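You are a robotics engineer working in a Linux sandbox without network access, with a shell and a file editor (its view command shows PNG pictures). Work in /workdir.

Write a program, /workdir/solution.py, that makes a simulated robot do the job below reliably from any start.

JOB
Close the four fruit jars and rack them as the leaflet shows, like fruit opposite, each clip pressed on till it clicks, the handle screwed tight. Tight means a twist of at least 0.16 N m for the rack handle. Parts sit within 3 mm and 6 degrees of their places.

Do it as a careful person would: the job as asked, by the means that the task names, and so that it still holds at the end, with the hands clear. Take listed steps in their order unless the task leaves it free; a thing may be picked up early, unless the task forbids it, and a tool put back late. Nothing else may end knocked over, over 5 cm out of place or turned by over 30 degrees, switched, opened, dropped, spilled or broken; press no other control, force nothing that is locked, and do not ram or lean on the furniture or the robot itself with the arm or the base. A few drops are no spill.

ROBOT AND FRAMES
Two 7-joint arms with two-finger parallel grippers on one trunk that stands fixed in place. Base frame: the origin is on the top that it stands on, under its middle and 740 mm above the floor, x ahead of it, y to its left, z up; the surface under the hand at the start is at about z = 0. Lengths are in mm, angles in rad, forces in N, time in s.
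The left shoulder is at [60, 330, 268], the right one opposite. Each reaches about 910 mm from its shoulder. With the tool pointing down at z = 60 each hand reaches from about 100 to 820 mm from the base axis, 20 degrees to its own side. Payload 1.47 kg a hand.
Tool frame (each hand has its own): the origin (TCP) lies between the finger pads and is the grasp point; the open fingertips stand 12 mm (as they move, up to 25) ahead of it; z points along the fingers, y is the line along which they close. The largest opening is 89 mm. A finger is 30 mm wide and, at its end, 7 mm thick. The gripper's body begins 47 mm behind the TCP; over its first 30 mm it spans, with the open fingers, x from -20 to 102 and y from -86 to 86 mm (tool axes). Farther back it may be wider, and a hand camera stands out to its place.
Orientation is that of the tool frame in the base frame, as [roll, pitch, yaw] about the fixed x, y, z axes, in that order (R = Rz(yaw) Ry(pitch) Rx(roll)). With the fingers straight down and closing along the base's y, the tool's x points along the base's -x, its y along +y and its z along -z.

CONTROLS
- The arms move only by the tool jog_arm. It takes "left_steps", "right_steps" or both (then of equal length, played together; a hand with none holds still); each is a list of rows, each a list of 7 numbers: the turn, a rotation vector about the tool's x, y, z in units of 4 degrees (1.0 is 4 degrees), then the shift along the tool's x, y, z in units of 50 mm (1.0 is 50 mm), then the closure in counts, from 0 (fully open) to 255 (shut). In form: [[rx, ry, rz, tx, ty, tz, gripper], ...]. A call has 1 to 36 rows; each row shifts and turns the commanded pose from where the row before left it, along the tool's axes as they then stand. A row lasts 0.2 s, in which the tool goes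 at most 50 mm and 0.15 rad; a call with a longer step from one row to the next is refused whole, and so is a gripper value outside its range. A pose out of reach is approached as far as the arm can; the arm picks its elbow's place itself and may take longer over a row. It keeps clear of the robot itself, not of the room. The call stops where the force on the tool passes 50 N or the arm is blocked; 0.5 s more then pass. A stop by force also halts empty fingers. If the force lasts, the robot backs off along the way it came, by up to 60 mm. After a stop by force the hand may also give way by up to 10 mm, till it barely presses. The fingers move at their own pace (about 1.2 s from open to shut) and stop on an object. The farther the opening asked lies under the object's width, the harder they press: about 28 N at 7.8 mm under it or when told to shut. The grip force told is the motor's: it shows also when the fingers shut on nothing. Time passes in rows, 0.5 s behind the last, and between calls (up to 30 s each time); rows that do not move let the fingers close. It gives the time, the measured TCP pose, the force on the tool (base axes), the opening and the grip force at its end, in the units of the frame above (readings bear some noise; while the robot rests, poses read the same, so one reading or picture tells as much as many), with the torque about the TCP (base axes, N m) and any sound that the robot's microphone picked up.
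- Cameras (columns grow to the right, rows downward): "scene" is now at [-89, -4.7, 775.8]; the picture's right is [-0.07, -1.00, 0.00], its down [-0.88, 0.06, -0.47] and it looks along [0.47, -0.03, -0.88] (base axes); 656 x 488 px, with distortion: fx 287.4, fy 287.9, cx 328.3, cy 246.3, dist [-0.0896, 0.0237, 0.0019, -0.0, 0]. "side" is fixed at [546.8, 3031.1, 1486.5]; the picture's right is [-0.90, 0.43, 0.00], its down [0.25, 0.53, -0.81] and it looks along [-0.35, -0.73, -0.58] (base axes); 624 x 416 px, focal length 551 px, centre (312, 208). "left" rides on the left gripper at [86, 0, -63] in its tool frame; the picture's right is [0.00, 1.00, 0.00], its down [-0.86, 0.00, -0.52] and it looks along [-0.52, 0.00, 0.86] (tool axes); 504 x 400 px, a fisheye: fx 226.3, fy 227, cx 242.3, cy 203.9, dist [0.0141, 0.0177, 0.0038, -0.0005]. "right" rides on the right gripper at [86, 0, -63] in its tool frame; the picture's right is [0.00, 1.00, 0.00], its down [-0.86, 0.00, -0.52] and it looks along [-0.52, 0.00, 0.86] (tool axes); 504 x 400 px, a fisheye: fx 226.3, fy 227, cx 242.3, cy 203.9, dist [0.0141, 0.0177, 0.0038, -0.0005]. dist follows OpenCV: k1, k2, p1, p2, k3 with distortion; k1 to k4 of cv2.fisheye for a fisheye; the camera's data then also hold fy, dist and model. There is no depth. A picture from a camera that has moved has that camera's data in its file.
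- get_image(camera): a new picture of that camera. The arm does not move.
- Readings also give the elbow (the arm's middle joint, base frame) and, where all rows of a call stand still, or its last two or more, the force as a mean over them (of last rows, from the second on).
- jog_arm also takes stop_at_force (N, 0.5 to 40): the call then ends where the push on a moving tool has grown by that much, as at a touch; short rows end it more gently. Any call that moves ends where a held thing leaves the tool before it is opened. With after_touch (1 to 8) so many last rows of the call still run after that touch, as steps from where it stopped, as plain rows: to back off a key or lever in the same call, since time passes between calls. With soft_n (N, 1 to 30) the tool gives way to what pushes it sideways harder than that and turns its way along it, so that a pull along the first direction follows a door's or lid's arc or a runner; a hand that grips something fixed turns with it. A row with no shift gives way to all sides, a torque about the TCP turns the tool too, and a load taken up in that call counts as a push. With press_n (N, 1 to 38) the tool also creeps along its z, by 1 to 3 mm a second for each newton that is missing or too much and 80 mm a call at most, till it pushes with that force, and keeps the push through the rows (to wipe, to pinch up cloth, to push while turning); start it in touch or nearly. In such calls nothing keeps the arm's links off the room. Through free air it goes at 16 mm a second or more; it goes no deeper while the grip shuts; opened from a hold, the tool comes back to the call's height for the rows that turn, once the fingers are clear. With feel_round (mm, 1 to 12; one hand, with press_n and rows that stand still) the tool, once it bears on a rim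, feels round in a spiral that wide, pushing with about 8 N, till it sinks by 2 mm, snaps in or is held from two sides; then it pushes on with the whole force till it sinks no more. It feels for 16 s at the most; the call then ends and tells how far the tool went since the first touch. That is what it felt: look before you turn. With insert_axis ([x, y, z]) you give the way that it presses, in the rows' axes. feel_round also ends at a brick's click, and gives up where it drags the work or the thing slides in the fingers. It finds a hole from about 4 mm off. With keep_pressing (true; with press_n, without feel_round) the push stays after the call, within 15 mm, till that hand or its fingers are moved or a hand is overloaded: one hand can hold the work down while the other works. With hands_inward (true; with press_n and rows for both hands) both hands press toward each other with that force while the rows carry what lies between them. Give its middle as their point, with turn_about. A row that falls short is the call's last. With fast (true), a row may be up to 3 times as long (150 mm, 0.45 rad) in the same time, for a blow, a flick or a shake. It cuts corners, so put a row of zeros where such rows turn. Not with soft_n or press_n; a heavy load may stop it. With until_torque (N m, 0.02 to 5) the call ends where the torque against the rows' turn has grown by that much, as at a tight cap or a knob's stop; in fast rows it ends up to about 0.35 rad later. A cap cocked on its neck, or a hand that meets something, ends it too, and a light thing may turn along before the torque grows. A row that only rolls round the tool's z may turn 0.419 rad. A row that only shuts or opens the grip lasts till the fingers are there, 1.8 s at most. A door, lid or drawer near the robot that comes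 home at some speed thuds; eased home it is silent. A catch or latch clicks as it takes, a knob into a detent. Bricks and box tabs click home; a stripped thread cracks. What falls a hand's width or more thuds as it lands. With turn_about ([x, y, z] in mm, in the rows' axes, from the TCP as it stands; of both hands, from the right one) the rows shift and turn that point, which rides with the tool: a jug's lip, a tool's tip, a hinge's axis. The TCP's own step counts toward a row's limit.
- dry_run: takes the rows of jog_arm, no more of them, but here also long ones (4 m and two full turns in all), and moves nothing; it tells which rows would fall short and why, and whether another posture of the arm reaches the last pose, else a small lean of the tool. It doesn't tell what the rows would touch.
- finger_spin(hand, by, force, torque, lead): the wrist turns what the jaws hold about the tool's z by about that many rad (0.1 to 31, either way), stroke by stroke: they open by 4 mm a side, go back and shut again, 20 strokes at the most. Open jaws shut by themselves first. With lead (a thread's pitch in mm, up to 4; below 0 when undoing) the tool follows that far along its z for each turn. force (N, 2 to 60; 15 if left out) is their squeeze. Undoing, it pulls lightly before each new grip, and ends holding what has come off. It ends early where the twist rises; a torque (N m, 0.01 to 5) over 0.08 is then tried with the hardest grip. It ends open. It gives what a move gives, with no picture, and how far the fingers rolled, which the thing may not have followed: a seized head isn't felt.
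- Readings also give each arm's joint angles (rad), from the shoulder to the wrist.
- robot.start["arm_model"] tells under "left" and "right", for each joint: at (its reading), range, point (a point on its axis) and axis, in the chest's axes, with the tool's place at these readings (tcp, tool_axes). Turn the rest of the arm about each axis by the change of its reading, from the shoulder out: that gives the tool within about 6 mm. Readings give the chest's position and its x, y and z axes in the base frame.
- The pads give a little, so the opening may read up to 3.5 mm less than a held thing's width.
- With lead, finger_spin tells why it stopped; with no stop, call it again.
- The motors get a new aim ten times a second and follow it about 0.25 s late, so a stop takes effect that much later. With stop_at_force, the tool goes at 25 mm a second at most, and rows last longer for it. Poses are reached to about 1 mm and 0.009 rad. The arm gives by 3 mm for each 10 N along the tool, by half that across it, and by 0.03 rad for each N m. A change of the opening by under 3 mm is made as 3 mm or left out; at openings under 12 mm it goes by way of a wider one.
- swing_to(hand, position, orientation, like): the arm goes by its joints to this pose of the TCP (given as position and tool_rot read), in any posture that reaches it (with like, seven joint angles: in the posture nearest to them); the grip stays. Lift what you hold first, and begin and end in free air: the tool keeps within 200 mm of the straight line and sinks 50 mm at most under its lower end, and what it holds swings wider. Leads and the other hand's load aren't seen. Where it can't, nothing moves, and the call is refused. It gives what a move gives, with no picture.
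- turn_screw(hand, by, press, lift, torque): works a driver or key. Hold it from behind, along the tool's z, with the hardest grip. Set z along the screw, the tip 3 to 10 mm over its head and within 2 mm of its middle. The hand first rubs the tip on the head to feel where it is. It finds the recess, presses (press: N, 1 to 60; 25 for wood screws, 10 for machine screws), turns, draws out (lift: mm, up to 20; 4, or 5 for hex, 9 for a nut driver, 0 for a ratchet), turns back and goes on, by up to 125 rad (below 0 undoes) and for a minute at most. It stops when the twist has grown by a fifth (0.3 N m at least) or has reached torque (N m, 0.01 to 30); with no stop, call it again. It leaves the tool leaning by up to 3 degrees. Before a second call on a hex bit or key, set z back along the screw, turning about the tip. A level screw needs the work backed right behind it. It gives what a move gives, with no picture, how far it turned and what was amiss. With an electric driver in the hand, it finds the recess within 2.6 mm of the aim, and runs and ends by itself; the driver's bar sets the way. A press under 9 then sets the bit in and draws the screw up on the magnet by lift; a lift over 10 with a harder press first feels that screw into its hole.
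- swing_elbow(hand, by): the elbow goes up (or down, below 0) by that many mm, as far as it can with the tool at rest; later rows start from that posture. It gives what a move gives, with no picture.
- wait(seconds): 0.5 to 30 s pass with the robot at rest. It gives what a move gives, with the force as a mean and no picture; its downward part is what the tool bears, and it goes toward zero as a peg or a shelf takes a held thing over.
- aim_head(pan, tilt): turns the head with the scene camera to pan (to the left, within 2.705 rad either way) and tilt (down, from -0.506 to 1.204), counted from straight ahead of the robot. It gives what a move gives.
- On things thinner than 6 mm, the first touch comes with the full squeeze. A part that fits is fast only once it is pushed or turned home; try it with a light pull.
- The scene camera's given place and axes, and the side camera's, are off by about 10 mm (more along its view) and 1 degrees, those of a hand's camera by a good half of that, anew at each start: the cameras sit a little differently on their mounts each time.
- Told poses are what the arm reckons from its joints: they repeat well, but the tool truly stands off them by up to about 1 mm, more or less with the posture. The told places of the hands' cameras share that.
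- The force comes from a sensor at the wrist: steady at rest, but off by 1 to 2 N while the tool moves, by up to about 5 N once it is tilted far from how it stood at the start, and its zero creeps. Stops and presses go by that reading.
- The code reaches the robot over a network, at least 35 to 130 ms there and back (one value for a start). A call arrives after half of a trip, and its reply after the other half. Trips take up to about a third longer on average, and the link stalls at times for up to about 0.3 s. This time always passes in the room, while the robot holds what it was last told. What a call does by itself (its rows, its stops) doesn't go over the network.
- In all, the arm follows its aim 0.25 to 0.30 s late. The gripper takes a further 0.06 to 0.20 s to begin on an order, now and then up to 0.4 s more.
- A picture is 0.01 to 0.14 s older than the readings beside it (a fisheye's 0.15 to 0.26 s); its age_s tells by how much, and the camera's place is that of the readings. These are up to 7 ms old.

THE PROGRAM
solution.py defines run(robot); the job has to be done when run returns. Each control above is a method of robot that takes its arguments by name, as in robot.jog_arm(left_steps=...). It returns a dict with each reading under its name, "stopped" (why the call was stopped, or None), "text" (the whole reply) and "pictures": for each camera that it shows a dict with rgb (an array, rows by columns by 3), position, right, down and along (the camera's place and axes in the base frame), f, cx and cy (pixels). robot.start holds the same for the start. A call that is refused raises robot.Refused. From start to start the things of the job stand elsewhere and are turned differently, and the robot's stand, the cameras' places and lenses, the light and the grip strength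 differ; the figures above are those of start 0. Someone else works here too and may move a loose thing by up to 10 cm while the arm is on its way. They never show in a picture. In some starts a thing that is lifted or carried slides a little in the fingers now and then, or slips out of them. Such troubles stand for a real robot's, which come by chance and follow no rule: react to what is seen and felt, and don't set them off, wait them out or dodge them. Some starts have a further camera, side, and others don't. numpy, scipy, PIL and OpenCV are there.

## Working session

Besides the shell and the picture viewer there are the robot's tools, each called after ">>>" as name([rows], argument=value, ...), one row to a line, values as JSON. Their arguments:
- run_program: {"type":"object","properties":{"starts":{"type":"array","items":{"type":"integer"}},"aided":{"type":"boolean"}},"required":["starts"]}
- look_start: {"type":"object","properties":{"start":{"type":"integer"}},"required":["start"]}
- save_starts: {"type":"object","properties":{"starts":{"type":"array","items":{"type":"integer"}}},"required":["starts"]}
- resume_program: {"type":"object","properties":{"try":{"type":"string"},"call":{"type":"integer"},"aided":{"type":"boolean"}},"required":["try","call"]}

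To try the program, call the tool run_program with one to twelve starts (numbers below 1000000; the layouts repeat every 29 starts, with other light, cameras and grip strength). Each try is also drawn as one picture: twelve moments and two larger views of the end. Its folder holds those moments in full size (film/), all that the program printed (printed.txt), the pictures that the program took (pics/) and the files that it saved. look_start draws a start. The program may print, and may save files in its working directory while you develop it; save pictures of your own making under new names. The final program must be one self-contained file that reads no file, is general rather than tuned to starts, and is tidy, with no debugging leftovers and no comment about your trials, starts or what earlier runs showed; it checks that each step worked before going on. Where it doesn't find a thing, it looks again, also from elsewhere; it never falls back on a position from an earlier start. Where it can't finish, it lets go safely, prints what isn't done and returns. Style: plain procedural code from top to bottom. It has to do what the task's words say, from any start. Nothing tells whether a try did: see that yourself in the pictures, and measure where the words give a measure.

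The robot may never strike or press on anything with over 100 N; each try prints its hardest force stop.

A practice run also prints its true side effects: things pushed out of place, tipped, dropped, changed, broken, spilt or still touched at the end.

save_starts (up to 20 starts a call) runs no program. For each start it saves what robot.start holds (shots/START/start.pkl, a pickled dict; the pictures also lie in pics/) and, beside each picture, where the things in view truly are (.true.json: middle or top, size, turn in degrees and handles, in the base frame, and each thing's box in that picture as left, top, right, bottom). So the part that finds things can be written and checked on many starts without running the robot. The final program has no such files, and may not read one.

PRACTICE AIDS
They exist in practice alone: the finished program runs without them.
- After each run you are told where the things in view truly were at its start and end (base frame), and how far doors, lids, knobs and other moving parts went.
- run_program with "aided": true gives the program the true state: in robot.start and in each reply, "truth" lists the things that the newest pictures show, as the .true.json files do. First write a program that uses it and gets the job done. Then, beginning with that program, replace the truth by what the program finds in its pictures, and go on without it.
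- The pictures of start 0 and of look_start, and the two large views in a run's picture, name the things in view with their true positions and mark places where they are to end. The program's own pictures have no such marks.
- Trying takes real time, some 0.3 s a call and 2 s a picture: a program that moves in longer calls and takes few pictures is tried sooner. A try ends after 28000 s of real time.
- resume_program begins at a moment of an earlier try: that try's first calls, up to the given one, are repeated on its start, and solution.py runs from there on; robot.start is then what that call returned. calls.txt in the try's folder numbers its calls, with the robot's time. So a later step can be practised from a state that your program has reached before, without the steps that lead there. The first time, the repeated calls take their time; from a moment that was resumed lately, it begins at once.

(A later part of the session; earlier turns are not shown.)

```bash
cd /workdir && sed -n 1,320p src/p6_carry.py
```

```text
# ---------------------------------------------------------------- grips

def tilt_of(part):
    return tipped([part.get("tilt", (0, 0))])[0]


def frame_of(part):
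    """A part's own frame: the middle of its underside and its axes, as if it stood upright."""
    if part["kind"] == "handle":
        y = unit(np.cross(-part["stem"], part["axis"]))
        return part["at"] + HANDLE_LENGTH * part["stem"], np.array([np.cross(y, -part["stem"]), y, -part["stem"]]).T
    rot = tilt_of(part) @ turn(UP, part.get("yaw", 0))
    if part.get("standing", True):
        return part["at"], rot
    if part.get("way") == "upturned":
        return part["at"] + HEIGHTS[part["kind"]] * UP, rot @ turn((1, 0, 0), 180)
    if part["kind"] in ON_SIDE:
        back, height = ON_SIDE[part["kind"]]
        return part["at"] - back * rot[:, 1] + height * UP, rot @ turn((1, 0, 0), -90)
    return part["at"] - 57 * rot[:, 0] + 26 * UP, rot @ turn((0, 1, 0), 87)


def part_at(kind, at, rot):
    """The part whose own frame is (at, rot), set down on the bench."""
    part = {"kind": kind, "at": at_height(at, 0), "yaw": bearing(rot[:, 0]), "standing": rot[2, 2] > 0.7}
    if kind == "handle":
        part.update(at=at + HANDLE_LENGTH * rot[:, 2], stem=-rot[:, 2], axis=rot[:, 0])
    elif kind in ON_SIDE and abs(rot[2, 2]) > 0.7:
        part["way"] = "standing" if part["standing"] else "upturned"
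    elif kind in ON_SIDE:
        part.update(at=at_height(at + ON_SIDE[kind][0] * rot[:, 2], 0), yaw=bearing(rot[:, 2]) - 90, way="lying")
    elif not part["standing"]:
        part.update(at=at_height(at + 57 * rot[:, 2], 0), yaw=bearing(rot[:, 2]))
    return part


def balls_of(kind):
    """A part as balls (x, y, z, radius) in its own frame."""
    if kind == "handle":
        return np.array([(x, 0, HANDLE_LENGTH, 11) for x in range(-24, 25, 12)]
                        + [(0, 0, z, 13 if z < 15 else 7) for z in range(9, 126, 9)])
    if kind == "clip":
        return np.array([(x, 0, 27, 9) for x in range(-28, 29, 8)] + [(0, 0, 36, 10)]
                        + [(x, 0, z, 9) for x in (-29, 29) for z in (7, 17)])
    rings = {"ring": [(25.5, 1.5, 20, 5)], "lid": [(22, 7, 12, 9), (9, 7, 4, 10)]}.get(
        kind, [(20, 8, 10, 9), (0, 30, 1, 29), (22, 59, 12, 10), (0, 52, 1, 22)])
    return np.concatenate([np.c_[circle(radius, z, count), np.full(count, size)] for radius, z, count, size in rings])


def pinches(tip, closing, approach, size, opening, cost, floor=1.2, **more):
    """The two ways of shutting the fingers on something of that size, their tips' middle at tip or above the floor."""
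    options = []
    for y in (closing, -closing):
        r = np.array([np.cross(y, approach), y, approach]).T
        lowest = tip[2] - 15 * abs(r[2, 0]) - (opening / 2 + 7) * abs(r[2, 1])
        p = tip - approach * (tip_reach(size) + max(0, floor - lowest) / max(-approach[2], 0.1))
        options.append({"p": p, "r": r, "back": -HOVER * approach, "size": size, "opening": opening, "cost": cost,
                        "rests": False, "final": True, **more})
    return options


def round_grips(part):
    """Jars are taken by the flange, lids by the rim, and rings by their wall."""
    options, at = [], part["at"]
    if not part.get("standing", True):
        mouth, across = heading(part["yaw"]), heading(part["yaw"] + 90)
        for tilt in (30, 22, 10, 0, -25):
            approach = turn(across, tilt) @ -UP
            options += pinches(at - 30 * mouth + 27.5 * UP + 11 * approach, across, approach, 52, 72, (30 - tilt) / 20)
        return options
    for yaw in range(0, 360 if part["kind"] == "ring" else 180, 15):
        across = heading(yaw)
        if part["kind"] == "ring":
            options += pinches(at + 23.2 * across, across, -UP, 10.4, 22, 0, 0, rests=True)
            for tilt in (-18, 18):
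                approach = turn(across, tilt) @ -UP
                tip = at + 25.3 * across + 10.5 * unit(approach * (1, 1, 0)) + 4.6 * UP
                for opening in (20, 14):
                    options += pinches(tip, across, approach, 6.5, opening, 8 - opening / 4, 0, rests=True, final=False)
            continue
        for tilt in (0, -15, 15, -30, 30, -42, 42):
            approach = turn(across, tilt) @ -UP
            if part["kind"] == "lid":
                tip = at + 2 * UP + 9 * unit(approach * (1, 1, 0)) + 15 * abs(np.sin(np.radians(tilt))) * UP
            else:
                tip = at + 57 * UP + 22 * approach
            for opening in (76, 67):
                options += pinches(tip, across, approach, 56.8, opening, abs(tilt) / 15 + (76 - opening) / 12)
    if part["kind"] in JARS and at[2] > 4:
        return [{**option, "back": HOVER * UP} for option in options]
    if np.any(part.get("tilt")) or over_rack(part):
        rot = tilt_of(part)
        plumb = [{**o, "p": o["p"] + (rot - np.eye(3)) @ at_height(o["p"] - at, 0), "cost": 1}
                 for o in options if part["kind"] == "ring" and o["final"]]
        options = plumb + [{**o, "p": at + rot @ (o["p"] - at), "r": rot @ o["r"], "back": rot @ o["back"]}
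                           for o in options]
        return [{**o, "cost": o["cost"] + sunk(o)} for o in options if sunk(o) < 4 - world["margin"]]
    return options


def righting_grips(part):
    """Grips that lay an upturned lid or clip on its side, or lay flat a lid that stands on its rim."""
    options, is_lid = [], part["kind"] == "lid"
    for yaw in part["yaw"] + np.arange(0, 360 if part["way"] == "upturned" else 1, 30 if is_lid else 180):
        at, rot = frame_of({**part, "yaw": yaw})
        for tilt in np.radians((0, 22, 30, 60, 68)):
            sin, cos = np.sin(tilt), np.cos(tilt)
            if not is_lid:
                tip, approach = (0, 6.8 - 15 * cos, 14), (0, sin, cos)
            elif part["way"] == "upturned":
                tip, approach = (0, 9, 12 - 15 * sin), (0, sin, cos)
            else:
                tip, approach = (0, 9, 2 + 15 * cos), (0, cos, -sin)
            options += pinches(at + rot @ tip, rot[:, 0], rot @ approach, 56.8 if is_lid else 64.4, 76,
                               4 * abs(cos - 0.86), yaw=yaw)
    return options


def sunk(option):
    """How far a grip's fingertips would be in the bench, the board or the rack's frame."""
    tips = np.array([(x, side * y, tip_reach(option["size"])) for x in range(-15, 16, 5) for side in (-1, 1)
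                     for y in np.arange(option["size"] / 2, option["opening"] / 2 + 8, 2)])
    tips = option["p"] + tips @ option["r"].T
    return max(0, (floor_under(tips) - tips[:, 2]).max())


def clip_grips(clip):
    """A standing clip is pressed on by its hump, from above; the other grips serve to stand it up or shift it."""
    options, at = [], clip["at"]
    along, legs = heading(clip["yaw"]), heading(clip["yaw"] - 90)
    if clip["standing"]:
        options += pinches(at + 29.3 * UP, along, -UP, 14.8, 28, 0, rests=True)
        for tilt in range(-45, 46, 15):
            options += pinches(at + 30 * UP, along, turn(along, tilt) @ -UP, 14.8, 26, 1, 30, final=False)
            options += pinches(at + 24 * UP, legs, turn(legs, tilt) @ -UP, 16, 28, 1, final=False)
        return options
    for tilt in (30, 22, 40, 15, 0, -15, -30, -40):
        cos, sin = np.cos(np.radians(tilt)), np.sin(np.radians(tilt))
        approach, height = sin * legs - cos * UP, (1.2 + 15 * abs(sin)) * UP
        for opening in (78, 72):
            cost = abs(tilt - 30) / 25 + (78 - opening) / 6
            options += pinches(at + (27 - 15 * cos) * legs + height, along, approach, 64.4, opening, cost)
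        if -15 <= tilt <= 22:
            back = 2 + 15 * cos + 16 * max(-sin, 0) / cos
            options += pinches(at - back * legs + height, along, approach, 14.8, 26, 3.5)
        options += pinches(at - 6.5 * legs + height, legs, sin * along - cos * UP, 13.5, 26, 2 + abs(tilt) / 30,
                           final=False)
    return options


def stem_grips(point, stem, floor, cost):
    """Grips on a lying stem at a point, the fingertips above that floor; dearer where just their corners reach it."""
    options = []
    for roll in (0, -15, 15, -30, 30, -45, 45):
        closing = turn(stem, roll) @ unit(np.cross(UP, stem))
        for pitch in (30, 15, 0, -20, -40):
            approach = turn(closing, pitch) @ np.cross(closing, stem)
            for depth in (7, 3):
                for option in pinches(point + depth * approach, closing, approach, 10, 22, cost, floor + 1.2):
                    short = max(0, (point - option["p"]) @ approach - 23.5)
                    option["cost"] += abs(roll) / 25 + (30 - pitch) / 30 + (7 - depth) / 5 + short
                    if short <= abs(pitch) / 8:
                        options.append(option)
    return options


def handle_grips(handle):
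    """A standing handle is taken by its bar, a lying one by its stem; an end of the bar serves to shift it."""
    at, rot = frame_of(handle)
    if handle["standing"]:
        return pinches(handle["at"] + 20.4 * handle["stem"], rot[:, 1], handle["stem"], 18.4, 44, 0,
                       final=not over_rack(handle))
    options, stem = [], rot[:, 2]
    for length in (90, 103, 70, 50, 35):
        point = at + length * stem
        point[2] = max(point[2], floor_under(point) + 5)
        for floor in set(floor_under(point + circle(18, 0, 12))):
            options += stem_grips(point, stem, floor, abs(90 - length) / 30)
    for outward in (rot[:, 0], -rot[:, 0]):
        down = np.cross(outward, stem) * np.sign(np.cross(stem, outward)[2])
        for tilt in np.radians((0, 15, 30)):
            approach = np.cos(tilt) * down - np.sin(tilt) * outward
            options += pinches(handle["at"] + 22.5 * outward + 7 * down, stem, approach, 18.4, 30, 3, final=False)
    return options


def grips_of(part):
    if part.get("way") == "upturned" or (part["kind"], part.get("way")) == ("lid", "lying"):
        return righting_grips(part)
    return {"clip": clip_grips, "handle": handle_grips}.get(part["kind"], round_grips)(part)


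def as_load(part, option, p, r):
    """How a part sits in a tool that has shut on it at the pose (p, r)."""
    at, rot = frame_of({**part, "yaw": option["yaw"]} if "yaw" in option else part)
    load = {"kind": part["kind"], "size": option["size"], "opening": option["opening"],
            "level": part["kind"] in JARS and part.get("standing", True),
            "extras": {key: part[key] for key in ("top",) if key in part}}
    return seated(load, (at - p) @ r, r.T @ rot)


def seated(load, at, rot):
    balls = balls_of(load["kind"])
    return {**load, "at": at, "rot": rot, "balls": np.c_[at + balls[:, :3] @ rot.T, balls[:, 3]]}


# ---------------------------------------------------------------- places

def all_round(at, rot, cost=0.0, step=30):
    """A place (at, rot, cost) for a part, turned every way about the upright."""
    return [(at, turn(UP, yaw) @ rot, cost) for yaw in range(0, 360, step)]


def free_spots(part, righted):
    """Places on the bare bench within easy reach for a part, as it is or righted by a quarter turn."""
    grid = bench_grid((140, 560), (-520, 380), 20, 15).reshape(-1, 3)
    room = 55 + gap_to_room(grid[:, None], np.array([55.0]), [part])
    reach = {side: np.linalg.norm(grid[:, :2] - (60, side * 330), axis=1) for side in (-1, 1)}
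    cost = ((95 - room) / 10 + np.linalg.norm(grid - world["rack"]["at"], axis=1) / 250
            + np.maximum(0, 250 - np.linalg.norm(grid, axis=1)) / 25
            + 3 * (not righted) * (np.linalg.norm(grid - part["at"], axis=1) < 80)
            + sum(weight * (np.maximum(0, reach[side] - 540) + np.maximum(0, 280 - reach[side])) / 60
                  for side, weight in ((-1, 1.0), (1, 0.3))))
    spots = []
    for i in np.argsort(cost):
        if room[i] > 45 and on_bench(grid[i], 50) and all(apart(grid[i], spot) > 70 for spot, _ in spots):
            spots.append((grid[i], cost[i]))
    rot = frame_of({**part, "tilt": (0, 0)})[1]
    if righted:
        rot = turn((1, 0, 0), -90 * (part.get("way") == "upturned"))
    elif part["kind"] == "handle":
        rot = swung_onto(rot[:, 2], UP if part["standing"] else rot[:, 2] * (1, 1, 0)) @ rot
    height = {"handle": 10, "clip": 8, "lid": 28.5}.get(part["kind"], 26)
    if abs(rot[2, 2]) > 0.7:
        height = HEIGHTS[part["kind"]] if rot[2, 2] < 0 else 0
    middle = balls_of(part["kind"])[:, :3].mean(0) * (0, 0, 1)
    places = [(at_height(spot - turned @ middle, height), turned, cost)
              for spot, cost in spots[:6] for _, turned, _ in all_round(spot, rot)]
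    return with_room_to_grip(part, places) if places and not righted else places


def with_room_to_grip(part, places):
    """The places, dearer where the hand would lack the room to take the part up again."""
    ats, rots = (np.array([place[k] for place in places]) for k in (0, 1))
    gaps = [np.full(len(places), np.inf)]
    for option in sorted(grips_of(part), key=lambda option: (not option["final"], option["cost"]))[:2]:
        load = as_load(part, option, option["p"], option["r"])
        r = rots @ load["rot"].T
        gaps.append(hand_gap(ats - r @ load["at"], r, option["opening"], [part]))
    return [(at, rot, cost + max(0, 8 - gap) / 2) for (at, rot, cost), gap in zip(places, np.min(gaps, 0))]


def rack_places(kind, socket):
    """The places for a part on the stack in a socket, or for the handle on the stud."""
    rack = world["rack"]
    at = at_height(rack["at"] if kind == "handle" else sockets()[socket], RESTS[kind])
    return all_round(at, turn(UP, rack["yaw"] + 90), step=180 if kind == "clip" else 20)


def put_options(load, places, skip=()):
    """The tool poses that hold the load a little above each of the places, where it has room."""
    options = []
    for number, (at, rot, cost) in enumerate(places):
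        r = rot @ load["rot"].T
        options.append({"p": at - r @ load["at"] + 8 * UP, "r": r, "back": (HOVER - 8) * UP, "cost": cost,
                        "opening": load["opening"], "place": number})
    if not options:
        return []
    p, r = (np.array([option[key] for option in options]) for key in "pr")
    room = np.minimum(gap_to_room(*place_balls(load["balls"], p, r), [world["rack"], *skip]),
                      bench_gap(p, r, load["opening"]) - 2)
    return [option for option, gap in zip(options, room) if gap > 7 + world["margin"]]


def style_of(load):
    """What matters about a grip when the part may be put down turned any way."""
    return (load["opening"], *np.round(load["at"] / 4), *np.round(load["rot"][:, 2] * 10))


def plan_hand(hand, part, grips, places, skip):
    """The grips, best first, with which this hand can take a part and put it at one of the places."""
    puts, good = {}, []
    for _ in range(5):
        ranked = rank_poses(hand, grips, skip)
        for option in ranked:
            style = style_of(option["load"])
            if style not in puts and not (good and sum(map(bool, puts.values())) >= 3):
                puts[style] = rank_poses(hand, put_options(option["load"], places, [part]), [part], most=24)
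            if puts.get(style):
                onward = min(put["cost"] / 2 + 0.5 * max(0, abs(put["q"][4] - option["q"][4]) - 1.5) ** 2
                             * (1 + 4 * option["load"]["level"]) for put in puts[style])
                good.append({**option, "cost": option["cost"] + onward})
        if not ranked or any(option["cost"] < 7 for option in good):
            break
        grips = [option for option in grips if style_of(option["load"]) not in puts]
        puts = {}
    return sorted(good, key=lambda option: option["cost"])


def plan_pick(part, places, final, ignore=()):
    """The hand, and its grips best first, that can take a part and put it at one of the places."""
    grips = []
    for option in grips_of(part):
        doubt = sum(3 * (apart(option["p"], p) < 15 and abs(option["r"][:, 1] @ r[:, 1]) > 0.9)
                    + 2 * (angle_between(option["r"], r) < 25)
                    for p, r in world["failed grips"] if apart(option["p"], p) < 45)
        if doubt < 10 and (option["final"] or not final):
            grips.append({**option, "cost": option["cost"] + doubt,
                          "load": as_load(part, option, option["p"], option["r"])})
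    skip = [part, *ignore] + parts_of("board") * (part["kind"] == "ring" or bool(np.any(part.get("tilt"))))
    plans = []
    for hand in sorted(HANDS, key=lambda hand: hand != state["working"]):
        if not state[hand]["mount"].any() or (plans and plans[0][2] < 4):
            continue
        good = plan_hand(hand, part, grips, places, skip)
        if good:
            plans.append((hand, good, good[0]["cost"] + (hand != state["working"])))
    return min(plans, key=lambda plan: plan[2])[:2] if plans else None
```

```bash
cd /workdir && sed -n 321,603p src/p6_carry.py
```

```text
def plan_move(part, places):
    """The hand, the grips and the goal for a part's next move; None if there is none.

    A standing part goes straight to its places. One that doesn't is first righted on a free spot,
    and one that is hard to get at, or has fallen onto something, is first shifted as it is.
    """
    if (part["at"][2] < 4 or part["kind"] in ("ring", "handle")) and not np.any(part.get("tilt")):
        goal = places if part.get("standing", True) else free_spots(part, True)
        plan = plan_pick(part, goal, True)
        if plan:
            return *plan, goal
    goal = free_spots(part, False)
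    plan = plan_pick(part, goal, False)
    return plan and (*plan, goal)


# ---------------------------------------------------------------- picking up and setting down

def see_again(view, part):
    """The part as a close view shows it, near where it was thought to be; None if it isn't there."""
    kind = part["kind"]
    if kind == "clip":
        seen = fit_clip([view], (*part["at"][:2], part["yaw"]), part["way"], 9, part["at"][2])
        return seen if seen["score"] > 0.19 else None
    if kind in JARS and not part.get("standing", True):
        seen = fit_fallen_jar([view], (*part["at"][:2], part["yaw"]), 9, 20)
        return {**seen, "kind": kind} if seen["score"] > 0.4 else None
    if part.get("way") == "lying":
        return part
    if kind != "handle":
        tilt = part.get("tilt", (0, 0))
        rise = 6 * (kind == "ring" and not np.any(tilt))
        seen = fit_jar([view], part, 12) if kind in JARS else fit_round([view], kind, part["at"], 12, rise, tilt)
        return seen if seen["score"] > 0.25 else None
    bar = blue_blob(view, part["at"], 50)
    if bar is None or apart(bar[0], part["at"]) > 12:
        return None
    if not part["standing"] or over_rack(part):
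        return part if apart(bar[0], part["at"]) < 4 else None
    foot = fit_round([view], "foot", at_height(bar[0], 0), 4.6)
    return {**part, "at": at_height(foot["at"] if foot["score"] > 0.4 else bar[0], HANDLE_LENGTH),
            "axis": heading(bar[1]) * np.sign(heading(bar[1]) @ part["axis"])}


def check_grip(hand):
    load, width = state[hand]["load"], reading(hand, "grip_width")
    if width < 3:
        lose_load(hand)
    if abs(width - load["size"]) > 3.5:
        load["size"] = width
        raise Trouble(f"the {load['kind']} sits askew in the fingers")


def is_held_down(hand):
    """Whether the load stays where it is under a light pull."""
    rest, hanging = state[hand]["aim"][0], state[hand]["load"]["hanging"]
    held = any(shift(hand, UP)[f"{hand}_force"][2] < hanging - 3.5 for _ in range(6))
    if held:
        glide(hand, rest)
    return held


def on_thread(hand):
    """Whether the load is the handle and has taken the stud's thread; it then counts as started, not as a load."""
    load, (p, r) = state[hand]["load"], state[hand]["aim"]
    foot, stud = p + r @ load["at"], at_height(world["rack"]["at"], STUD_TOP)
    if load["kind"] == "handle" and np.linalg.norm(foot - stud) < 25 and is_held_down(hand):
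        state[hand]["load"] = state["retreat"] = None
        world.update(handle="started", pivot=foot)
    return world["handle"] == "started"


def check_free(hand):
    """Make sure that lifting the load won't take the rack along."""
    if on_thread(hand):
        raise Trouble("the handle is on its thread already")


def aim_at(hand, part, grips):
    """Hover over a part for the first of the grips that can be reached, and fit that grip to a last look."""
    take_turn(hand)
    grip(hand, OPEN if part["kind"] == "handle" else grips[0]["opening"])
    option = hover_at(hand, grips, f"the {part['kind']}")
    seen, just_found = see_again(take_view(hand), part), part.pop("just found", False)
    if seen is None and not just_found:
        forget(part)
        miss(part["kind"], part["at"], "isn't where it was")
    world["failed grips"].append((option["p"], option["r"]))
    old_at, old_rot = frame_of(part)
    part.update(seen or {})
    at, rot = frame_of(part)
    p, r = at + rot @ old_rot.T @ (option["p"] - old_at), rot @ old_rot.T @ option["r"]
    if hand_gap(p[None], r[None], option["opening"], option["skip"])[0] < world["margin"] - 3:
        raise Trouble(f"the {part['kind']} has moved")
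    check_reach(hand, p + 2 * r[:, 2], r)
    if state[hand]["opening"] != option["opening"]:
        grip(hand, option["opening"])
    return {**option, "p": p, "r": r}


def pick(hand, part, grips):
    """Take a part and lift it."""
    part["tries"] = part.get("tries", 0) + 1
    option = aim_at(hand, part, grips)
    p, r = option["p"], option["r"]
    state["retreat"] = p + option["back"]
    glide(hand, p + option["back"], r)
    if settle(hand, p - 7 * r[:, 2], r) and feel(hand, (12 if option["rests"] else 7) * r[:, 2], 3):
        shift(hand, -0.4 * r[:, 2])
    forget(part)
    if (pose(hand)[0] - p) @ r[:, 2] < (-5 if option["rests"] else -3):
        miss(part["kind"], part["at"], "doesn't let the fingers down")
    hanging = reading(hand, "force")[2] - 1
    if abs(grip(hand, 0) - option["size"]) > 3.5:
        grip(hand, option["opening"])
        miss(part["kind"], part["at"], "isn't between the fingers")
    state[hand]["load"] = {**as_load(part, option, *((p, r) if option["rests"] else pose(hand))), "hanging": hanging}
    check_free(hand)
    shift(hand, option["back"], step=12.0)
    state["retreat"] = None
    check_grip(hand)
    world["failed grips"].pop()


def carry_to(hand, places, what, extra_cost=lambda q: 0):
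    """Bring the load over the best of the places, and return that place's number."""
    ranked = rank_poses(hand, put_options(state[hand]["load"], places))
    option = hover_at(hand, sorted(ranked, key=lambda option: option["cost"] + extra_cost(option["q"])), what)
    check_grip(hand)
    state[hand]["load"]["hanging"] = reading(hand, "force")[2]
    return option["place"]


def touch_down(hand, at, rot, clear, depth=5):
    """Lower the load from clear above a place until it rests; returns how far above the place that is."""
    load = state[hand]["load"]
    r = rot @ load["rot"].T
    p = at - r @ load["at"]
    if state[hand]["aim"][0][2] < p[2] + clear:
        check_free(hand)
        glide(hand, at_height(state[hand]["aim"][0], p[2] + clear))
    glide(hand, at_height(p, min(state[hand]["aim"][0][2], p[2] + max(clear, CLEAR_HEIGHT - at[2]))), r)
    state["retreat"] = p + HOVER * UP
    rests = not settle(hand, p + clear * UP, r, load["at"]) or feel(hand, -(clear + depth) * UP, 2.5)
    check_grip(hand)
    if not rests:
        state[hand]["load"] = seated(load, load["at"] + depth * UP @ r, load["rot"])
        raise Trouble(f"the {load['kind']} finds nothing to rest on")
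    return pose(hand)[0][2] - p[2]


def take_up_slide(hand, at, rot, high):
    """Feel on the ledge beside its place how far the load has slid down in the fingers, and allow for that."""
    load, r = state[hand]["load"], state[hand]["aim"][1]
    ledge = LEDGES[load["kind"]]
    slid = touch_down(hand, at + 7 * r[:, 1], rot, high + ledge + 4) - ledge
    if slid > 18:
        raise Trouble(f"something is in the {load['kind']}'s way")
    if slid > 1.5:
        state[hand]["load"] = seated(load, load["at"] - slid * UP @ r, load["rot"])
    return slid > 1.5


def seat_load(hand, at, rot, spacing):
    """Lower the load into its place; where it lands high, try round about, so far apart."""
    kind = state[hand]["load"]["kind"]
    ledge, seated_below, highs = LEDGES[kind], {"lid": 2.2, "handle": 3.8}.get(kind, 8.0), []
    for hop, aside in enumerate([0 * UP, *circle(spacing, 0, 6), *circle(1.85 * spacing, 0, 12)]):
        high = touch_down(hand, at + aside, rot, ledge + (5 if hop else 16))
        if high > (ledge + 1.5 if hop else seated_below) and take_up_slide(hand, at, rot, high):
            high = touch_down(hand, at + aside, rot, ledge + 5)
        if high < -1.5 and kind == "handle":
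            raise Trouble("the handle has missed the stud")
        if high <= seated_below:
            return
        highs.append(high)
    if kind == "lid" and np.allclose(highs, ledge, atol=1):
        state[hand]["load"]["extras"].update(way="upturned", standing=False)
        raise Trouble("the lid is upside down")
    raise Trouble(f"the {kind} won't go down into its place")


def let_go(hand, opening):
    """Open the fingers, draw them back along their own line, and rise."""
    state[hand]["load"] = state["retreat"] = None
    grip(hand, opening)
    z = state[hand]["aim"][1][:, 2]
    shift(hand, -WITHDRAW * z, step=12.0)
    shift(hand, (HOVER + WITHDRAW * z[2]) * UP)


def see_foot(hand):
    """If the load is the handle, hanging by its bar, work out from the place of its foot how it leans."""
    load, (p, r) = state[hand]["load"], pose(hand)
    if load["kind"] != "handle" or load["rot"][2, 2] > -0.9:
        return
    foot = fit_round([take_view(hand)], "foot", p + r @ load["at"], 24)
    if foot["score"] > 0.4:
        at, bar = (foot["at"] - p) @ r, load["at"] + HANDLE_LENGTH * load["rot"][:, 2]
        state[hand]["load"] = seated(load, at, swung_onto(load["rot"][:, 2], bar * (1, 0, 1) - at) @ load["rot"])


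def set_down(hand, places):
    """Put the load on the bench at one of the places; it is a known part again."""
    at, rot, _ = places[carry_to(hand, places, "a free spot")]
    see_foot(hand)
    touch_down(hand, at, rot, 24, 22)
    load, (p, r) = state[hand]["load"], pose(hand)
    part = part_at(load["kind"], at_height(p + r @ load["at"], at[2]), r @ load["rot"])
    world["parts"].append({**part, **load["extras"]})
    if part["kind"] == "handle":
        state[hand]["load"] = None
        grip(hand, load["size"] + 5)
    let_go(hand, load["opening"] + 14 * (part["kind"] == "handle"))


def shift_part(part):
    """Put a part on a free spot as it is; tells whether there was a way to."""
    goal = free_spots(part, False)
    plan = plan_pick(part, goal, False)
    if plan:
        pick(plan[0], part, plan[1])
        set_down(plan[0], goal)
    return bool(plan)


def make_room(part):
    """Shift a neighbour that keeps the hands from a part, unless the part lies on it; else make do with less room."""
    spots = free_spots(part, False)
    beside = [known for known in world["parts"] if known is not part and known["kind"] not in ("rack", "board")
              and not (np.any(part.get("tilt")) and any(apart(post, part["at"]) < 26 for post in posts_of(known)))]
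    for neighbour in sorted(beside, key=lambda known: apart(known["at"], part["at"]))[:3]:
        if plan_pick(part, spots, False, [neighbour]) and shift_part(neighbour):
            return
    racked = [(apart(socket, part["at"]), k) for k, socket in enumerate(sockets())
              if 0 < len(world["rack"]["stacks"][k]) < len(LAYERS)]
    if racked and min(racked)[0] < BY_SOCKET and part["kind"] not in JARS:
        loosen(min(racked)[1])
        forget(part)
        world["sought"] = (part["kind"], part["at"])
        raise Trouble(f"a jar has to make way for the {part['kind']}")
    world["failed grips"] = world["failed grips"][1:]
    world["margin"] = max(world["margin"] - 2.5, -6.5)
    raise Trouble(f"no hand can take the {part['kind']}")


def loose_parts(kind):
    """The loose parts of a kind, in the order to try them; they are looked for if none is known."""
    for thorough in (False, True):
        if not parts_of(kind):
            search_for(kind, thorough)
    if not parts_of(kind):
        if world["hidden"] == kind:
            world.update(hidden=None, sought=(kind, world["rack"]["at"]))
            for socket in range(len(SOCKETS)):
                loosen(socket)
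        raise Trouble(f"no {kind} is to be seen")
    return sorted(parts_of(kind), key=lambda part: (part.get("tries", 0), "top" not in part, not part.get("standing"),
                                                    -part["at"][1]))


def fetch(kind, socket):
    """Pick up a part so that it can be put in its place in the rack; returns the hand that holds it."""
    for moves in range(6):
        parts, places = loose_parts(kind), rack_places(kind, socket)
        if strays():
            raise Trouble("the rack has to be cleared first")
        if moves >= 3:
            world["margin"] = max(world["margin"] - 2.5, -6.5)
        for part in parts:
            plan = plan_move(part, places)
            if plan:
                hand, grips, goal = plan
                pick(hand, part, grips)
                if goal is places:
                    return hand
                set_down(hand, goal)
                break
        else:
            make_room(parts[0])
    raise Trouble(f"the {kind} can't be brought to its place")
```

```bash
cd /workdir && cat src/p7_job.py
```

```text
# ---------------------------------------------------------------- the steps of the job

def without_load(view):
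    (p, r), balls = view["pose"], state[view["hand"]]["load"]["balls"]
    return without(view, np.c_[p + balls[:, :3] @ r.T, balls[:, 3] + 2])


def bring_to_rack(hand, kind, socket, extra_cost=lambda q: 0):
    """Bring the load over its place in the rack, and return that place as it is seen from there."""
    for _ in range(3):
        before = world["rack"]["at"]
        number = carry_to(hand, rack_places(kind, socket), "the rack", extra_cost)
        view = without_load(take_view(hand))
        if not see_rack([view], 10):
            views = [without_load(view) for view in look_round(hand, before, 380)]
            find_rack(views)
            see_rack(views, 20)
        elif apart(before, world["rack"]["at"]) < 6:
            at, rot, _ = rack_places(kind, socket)[number]
            if kind in ("ring", "lid", "clip"):
                top = world["rack"]["stacks"][socket][-1]
                seen = fit_round([view], top, at_height(at, SEATS[top]), 4.6)
                at = at + 0.75 * at_height(seen["at"] - at, 0) * (seen["score"] > 0.3)
            return at, rot
    raise Trouble("the rack doesn't stay put")


def add_jar(kind, socket):
    """Put a jar into a socket; if it doesn't show there afterwards, it counts as loose again."""
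    def sits(views):
        seen = fit_jar(views, jar, 6) if views else None
        return not views or (seen["score"] > 0.25 and apart(seen["at"], at) < 3.5)

    hand = fetch(kind, socket)
    at, rot = bring_to_rack(hand, kind, socket)
    jar = {"kind": kind, "at": at, **state[hand]["load"]["extras"]}
    seat_load(hand, at, rot, 1.6)
    let_go(hand, 72)
    if not sits([take_view(hand)]) and not sits(look_round(hand, at, 220)):
        miss(kind, at, "doesn't sit right")
    world["rack"]["stacks"][socket].append(kind)


def centre_on_jar(hand, at):
    """Push what lies on a jar to its middle, by shutting the fingers on the flange one way, then across."""
    take_turn(hand)
    grip(hand, 80)
    yaws = range(0, 180, 15)
    for _ in range(2):
        options = [option for yaw in yaws for tilt in (0, -15, 15, -30, 30)
                   for option in pinches(at_height(at, 63), heading(yaw), turn(heading(yaw), tilt) @ -UP, 56.8, 80,
                                         abs(tilt) / 15)]
        option = hover_at(hand, rank_poses(hand, options), "the jar")
        state["retreat"] = option["p"] + option["back"]
        if settle(hand, option["p"], option["r"]):
            grip(hand, 56)
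        let_go(hand, 80)
        yaws = bearing(option["r"][:, 1]) + np.arange(60, 121, 15)


def inspect(socket):
    """Centre what lies on the jar in a socket, and see what that is."""
    at = sockets()[socket]
    hand = hand_near(at)
    centre_on_jar(hand, at)
    views = [take_view(hand)]
    tops = [kind for kind in ("lid", "ring") if lies_on_jar(views, kind, at_height(at, SEATS[kind]))]
    world["rack"]["stacks"][socket][1:] = ["ring", "lid"] if "lid" in tops else tops
    world["doubtful"].discard(socket)


def add_top(kind, socket):
    """Put a ring or a lid onto the jar in a socket."""
    hand = fetch(kind, socket)
    at, rot = bring_to_rack(hand, kind, socket)
    world["doubtful"].add(socket)
    if kind == "lid":
        seat_load(hand, at, rot, 1.6)
    elif touch_down(hand, at, rot, 14) > 5:
        raise Trouble("something is in the ring's way")
    let_go(hand, 17 if kind == "ring" else 72)
    views, at = [take_view(hand)], at_height(at, SEATS[kind])
    if not lies_on_jar(views, kind, at) or (kind == "ring" and apart(fit_round(views, kind, at, 6)["at"], at) > 2.5):
        raise Trouble(f"the {kind} doesn't sit right")
    world["rack"]["stacks"][socket].append(kind)
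    world["doubtful"].discard(socket)


def press_home(hand, rest):
    """Press the clip down; tells whether it clicks or, unheard, has taken hold of the jar."""
    state["heard"] = False
    for _ in range(40):
        push = np.array(reading(hand, "force")) - rest
        stopped = shift(hand, at_height(0.15 * push, -1.5 if push[2] < 38 else -0.7))["stopped"]
        if state["heard"] or stopped or push[2] > 45:
            break
    glide(hand, pose(hand)[0])
    if state["heard"]:
        return True
    holds = shift(hand, 7 * UP, step=2.0)[f"{hand}_force"][2] < rest[2] - 1.4
    if holds:
        feel(hand, -9 * UP, 5)
    return holds


def add_clip(kind, socket):
    """Press a clip onto the lid in a socket, lying the way the leaflet shows."""
    hand = fetch(kind, socket)
    at, rot = bring_to_rack(hand, kind, socket)
    rest = np.array(reading(hand, "force"))
    for across in (0, 2, -2, 4, -4):
        if not any(touch_down(hand, at + rot @ (along, across, 0), rot, 42) < 20 for along in (0, 2.5, -2.5, 5, -5)):
            world["sought"] = (kind, at)
            raise Trouble("the clip won't go over the lid")
        if press_home(hand, rest):
            world["rack"]["stacks"][socket].append(kind)
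            return let_go(hand, 30)
    world["doubtful"].add(socket)
    raise Trouble("the clip doesn't click")


def wrist_room(hand, q):
    """How many degrees the tool can still turn clockwise, seen from above, on the wrist alone."""
    arm = state[hand]["arm"]
    return float(np.degrees(2.75 - q[6] * np.sign(arm["axes"][6] @ arm["tool"][:, 2])))


def spin(hand, degrees, step=8.0, **options):
    """Turn the tool clockwise about the handle's axis; tells whether the turn was stopped."""
    (p, r), pivot = state[hand]["aim"], world["pivot"]
    n = int(np.ceil(abs(degrees) / step))
    rows = [[*(-UP @ r * degrees / n / 4).tolist(), 0, 0, 0, counts(state[hand]["opening"])]] * n
    reply = command("jog_arm", **{f"{hand}_steps": rows}, turn_about=(at_height(pivot - p, 0) @ r).tolist(), **options)
    swung = turn(UP, -degrees)
    state[hand]["aim"] = (at_height(pivot + swung @ (p - pivot), pose(hand)[0][2]), swung @ r)
    if reply["stopped"]:
        state[hand]["aim"] = pose(hand)
    return bool(reply["stopped"])


def start_handle():
    """Set the handle on the stud in the rack's middle, and turn it until it has taken the thread."""
    hand = fetch("handle", None)
    see_foot(hand)
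    at, rot = bring_to_rack(hand, "handle", None, lambda q: abs(wrist_room(hand, q) - 300) / 30)
    seat_load(hand, at, rot, 1.3)
    p, r = state[hand]["aim"]
    world["pivot"] = p + r @ state[hand]["load"]["at"]
    spin(hand, min(280, wrist_room(hand, joints(hand))), press_n=4, until_torque=0.09)
    if not on_thread(hand):
        raise Trouble("the handle hasn't taken the thread")


def screw_down(hand):
    """Turn the handle half a turn at a grip until it is tight."""
    for _ in range(12):
        grip(hand, 86)
        slack, (p, r) = reading(hand, "moment")[2], pose(hand)
        glide(hand, at_height(world["pivot"], p[2]), turn(UP, bearing(-r[:, 0])) @ DOWN)
        if wrist_room(hand, joints(hand)) < 150:
            spin(hand, -180)
        settle(hand, at_height(world["pivot"], p[2]), state[hand]["aim"][1])
        if abs(grip(hand, 0) - 18.4) > 3.5:
            world["handle"] = "loose"
            let_go(hand, 86)
            miss("handle", world["pivot"], "has come off the stud")
        if spin(hand, min(180, wrist_room(hand, joints(hand))), 5.0, press_n=4, until_torque=0.09):
            for _ in range(14):
                spin(hand, 3, press_n=6)
                if reading(hand, "moment")[2] - slack >= 0.24:
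                    return
    raise Trouble("the handle doesn't come tight")


def add_handle():
    if world["handle"] == "loose":
        start_handle()
    hand = state["working"]
    screw_down(hand)
    world["handle"] = "tight"
    p, r = pose(hand)
    world["parts"].append(part_at("handle", at_height(p, 17), turn(UP, bearing(r[:, 0]))))
    let_go(hand, 60)


# ---------------------------------------------------------------- the job

def recover():
    """Get the working hand free and empty, with what it held set down, and look for what is missing."""
    hand = state["working"]
    state[hand]["aim"] = pose(hand)
    if state[hand]["load"]:
        check_free(hand)
    if state["retreat"] is not None:
        retreat, state["retreat"] = state["retreat"], None
        glide(hand, retreat, step=12.0)
    load = state[hand]["load"]
    if load:
        p, r = pose(hand)
        part = part_at(load["kind"], p + r @ load["at"], r @ load["rot"])
        set_down(hand, free_spots(part, part["standing"]))
    if state["missing"]:
        (kind, place), state["missing"] = state["missing"], None
        grip(hand, OPEN)
        below = {k for k, socket in enumerate(sockets()) if apart(socket, place) < 130}
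        unseen = not search_near(kind, place)
        if place[2] > CLEAR_HEIGHT or (unseen and kind in ("ring", "lid")):
            world["doubtful"] |= below
        if unseen and kind != "handle" and over_rack({"at": place}):
            world["hidden"] = kind


def persist(step):
    """Do a step, starting it over when something goes wrong; tells whether it got done."""
    for attempt in range(14):
        try:
            if attempt:
                recover()
            step()
            world["margin"] = 1.0
            return True
        except (Trouble, Missing, ArithmeticError, LookupError, ValueError) as trouble:
            print(f"Starting a step over: {trouble}.")
    return False


def begin(robot):
    """Take over the robot's state, and get a first idea of the room from the pictures at the start."""
    state.update(robot=robot, reading=robot.start, working="right", retreat=None, missing=None, heard=False)
    for hand in HANDS:
        state[hand] = {"arm": load_arm(robot.start, hand), "aim": pose(hand), "rest": joints(hand),
                       "opening": OPEN, "load": None, "mount": np.zeros(6), "refused": [], "parked": False}
    map_room([make_view(hand, robot.start["pictures"][hand]) for hand in HANDS])
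    rack = {"kind": "rack", "at": np.array([300.0, -150, 0]), "yaw": 0.0, "stacks": [[], [], [], []]}
    world.update({"rack": rack, "parts": [rack], "handle": "loose", "failed grips": [], "margin": 1.0,
                  "doubtful": set(), "sought": None, "hidden": None,
                  "heights": np.full(bench_grid(*CLUTTER_AREA, CELL).shape[:2], 150.0)})
    clear_clutter([])


def clear_round_rack():
    """Shift the parts that the filled rack would hem in, while there is room to take them."""
    filled = {**world["rack"], "stacks": np.transpose(LAYERS).tolist()}
    near = [part for kind in ("lid", "clip", "handle") for part in parts_of(kind)
            if apart(part["at"], filled["at"]) < 180]
    for part in near:
        goal = free_spots(part, False)
        now = plan_pick(part, goal, False)
        world["parts"].append(filled)
        later = plan_pick(part, goal, False)
        forget(filled)
        if now and (not later or later[1][0]["cost"] > now[1][0]["cost"] + 3.5):
            shift_part(part)


def advance():
    """Put right what is amiss in the rack, if anything is; else do the leaflet's next step."""
    stacks = world["rack"]["stacks"]
    for part in strays():
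        return shift_part(part) or make_room(part)
    if world["sought"]:
        sought, world["sought"] = world["sought"], None
        grip(state["working"], OPEN)
        return search_near(*sought)
    for socket in [socket for socket in world["doubtful"] if 0 < len(stacks[socket]) < len(LAYERS)]:
        return inspect(socket)
    for layer, step in enumerate((add_jar, add_top, add_top, add_clip)):
        for socket, kind in enumerate(LAYERS[layer]):
            if len(stacks[socket]) == layer:
                return step(kind, socket)
    return add_handle()


def assemble():
    """Work through the leaflet's steps, up to one that can't be done."""
    for _ in range(60):
        if world["handle"] == "tight" or not persist(advance):
            return


def stand_down():
    """Put down whatever is still held, open the fingers and take the hand clear."""
    hand = state["working"]
    state["missing"] = None
    if not persist(recover) and state[hand]["load"]:
        for _ in range(8):
            if feel(hand, -70 * UP, 3):
                break
    if state[hand]["load"] or world["handle"] == "started":
        let_go(hand, 80)
    park(hand)


def run(robot):
    begin(robot)
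    if persist(survey):
        persist(clear_round_rack)
        assemble()
    persist(stand_down)
    for layer, kinds in enumerate(LAYERS):
        lacking = sum(len(stack) <= layer for stack in world["rack"]["stacks"])
        if lacking:
            print(f"Not done: {lacking} of the {kinds[0] if layer else 'jar'}s not in place.")
    if world["handle"] != "tight":
        print("Not done: the handle not screwed tight.")
```

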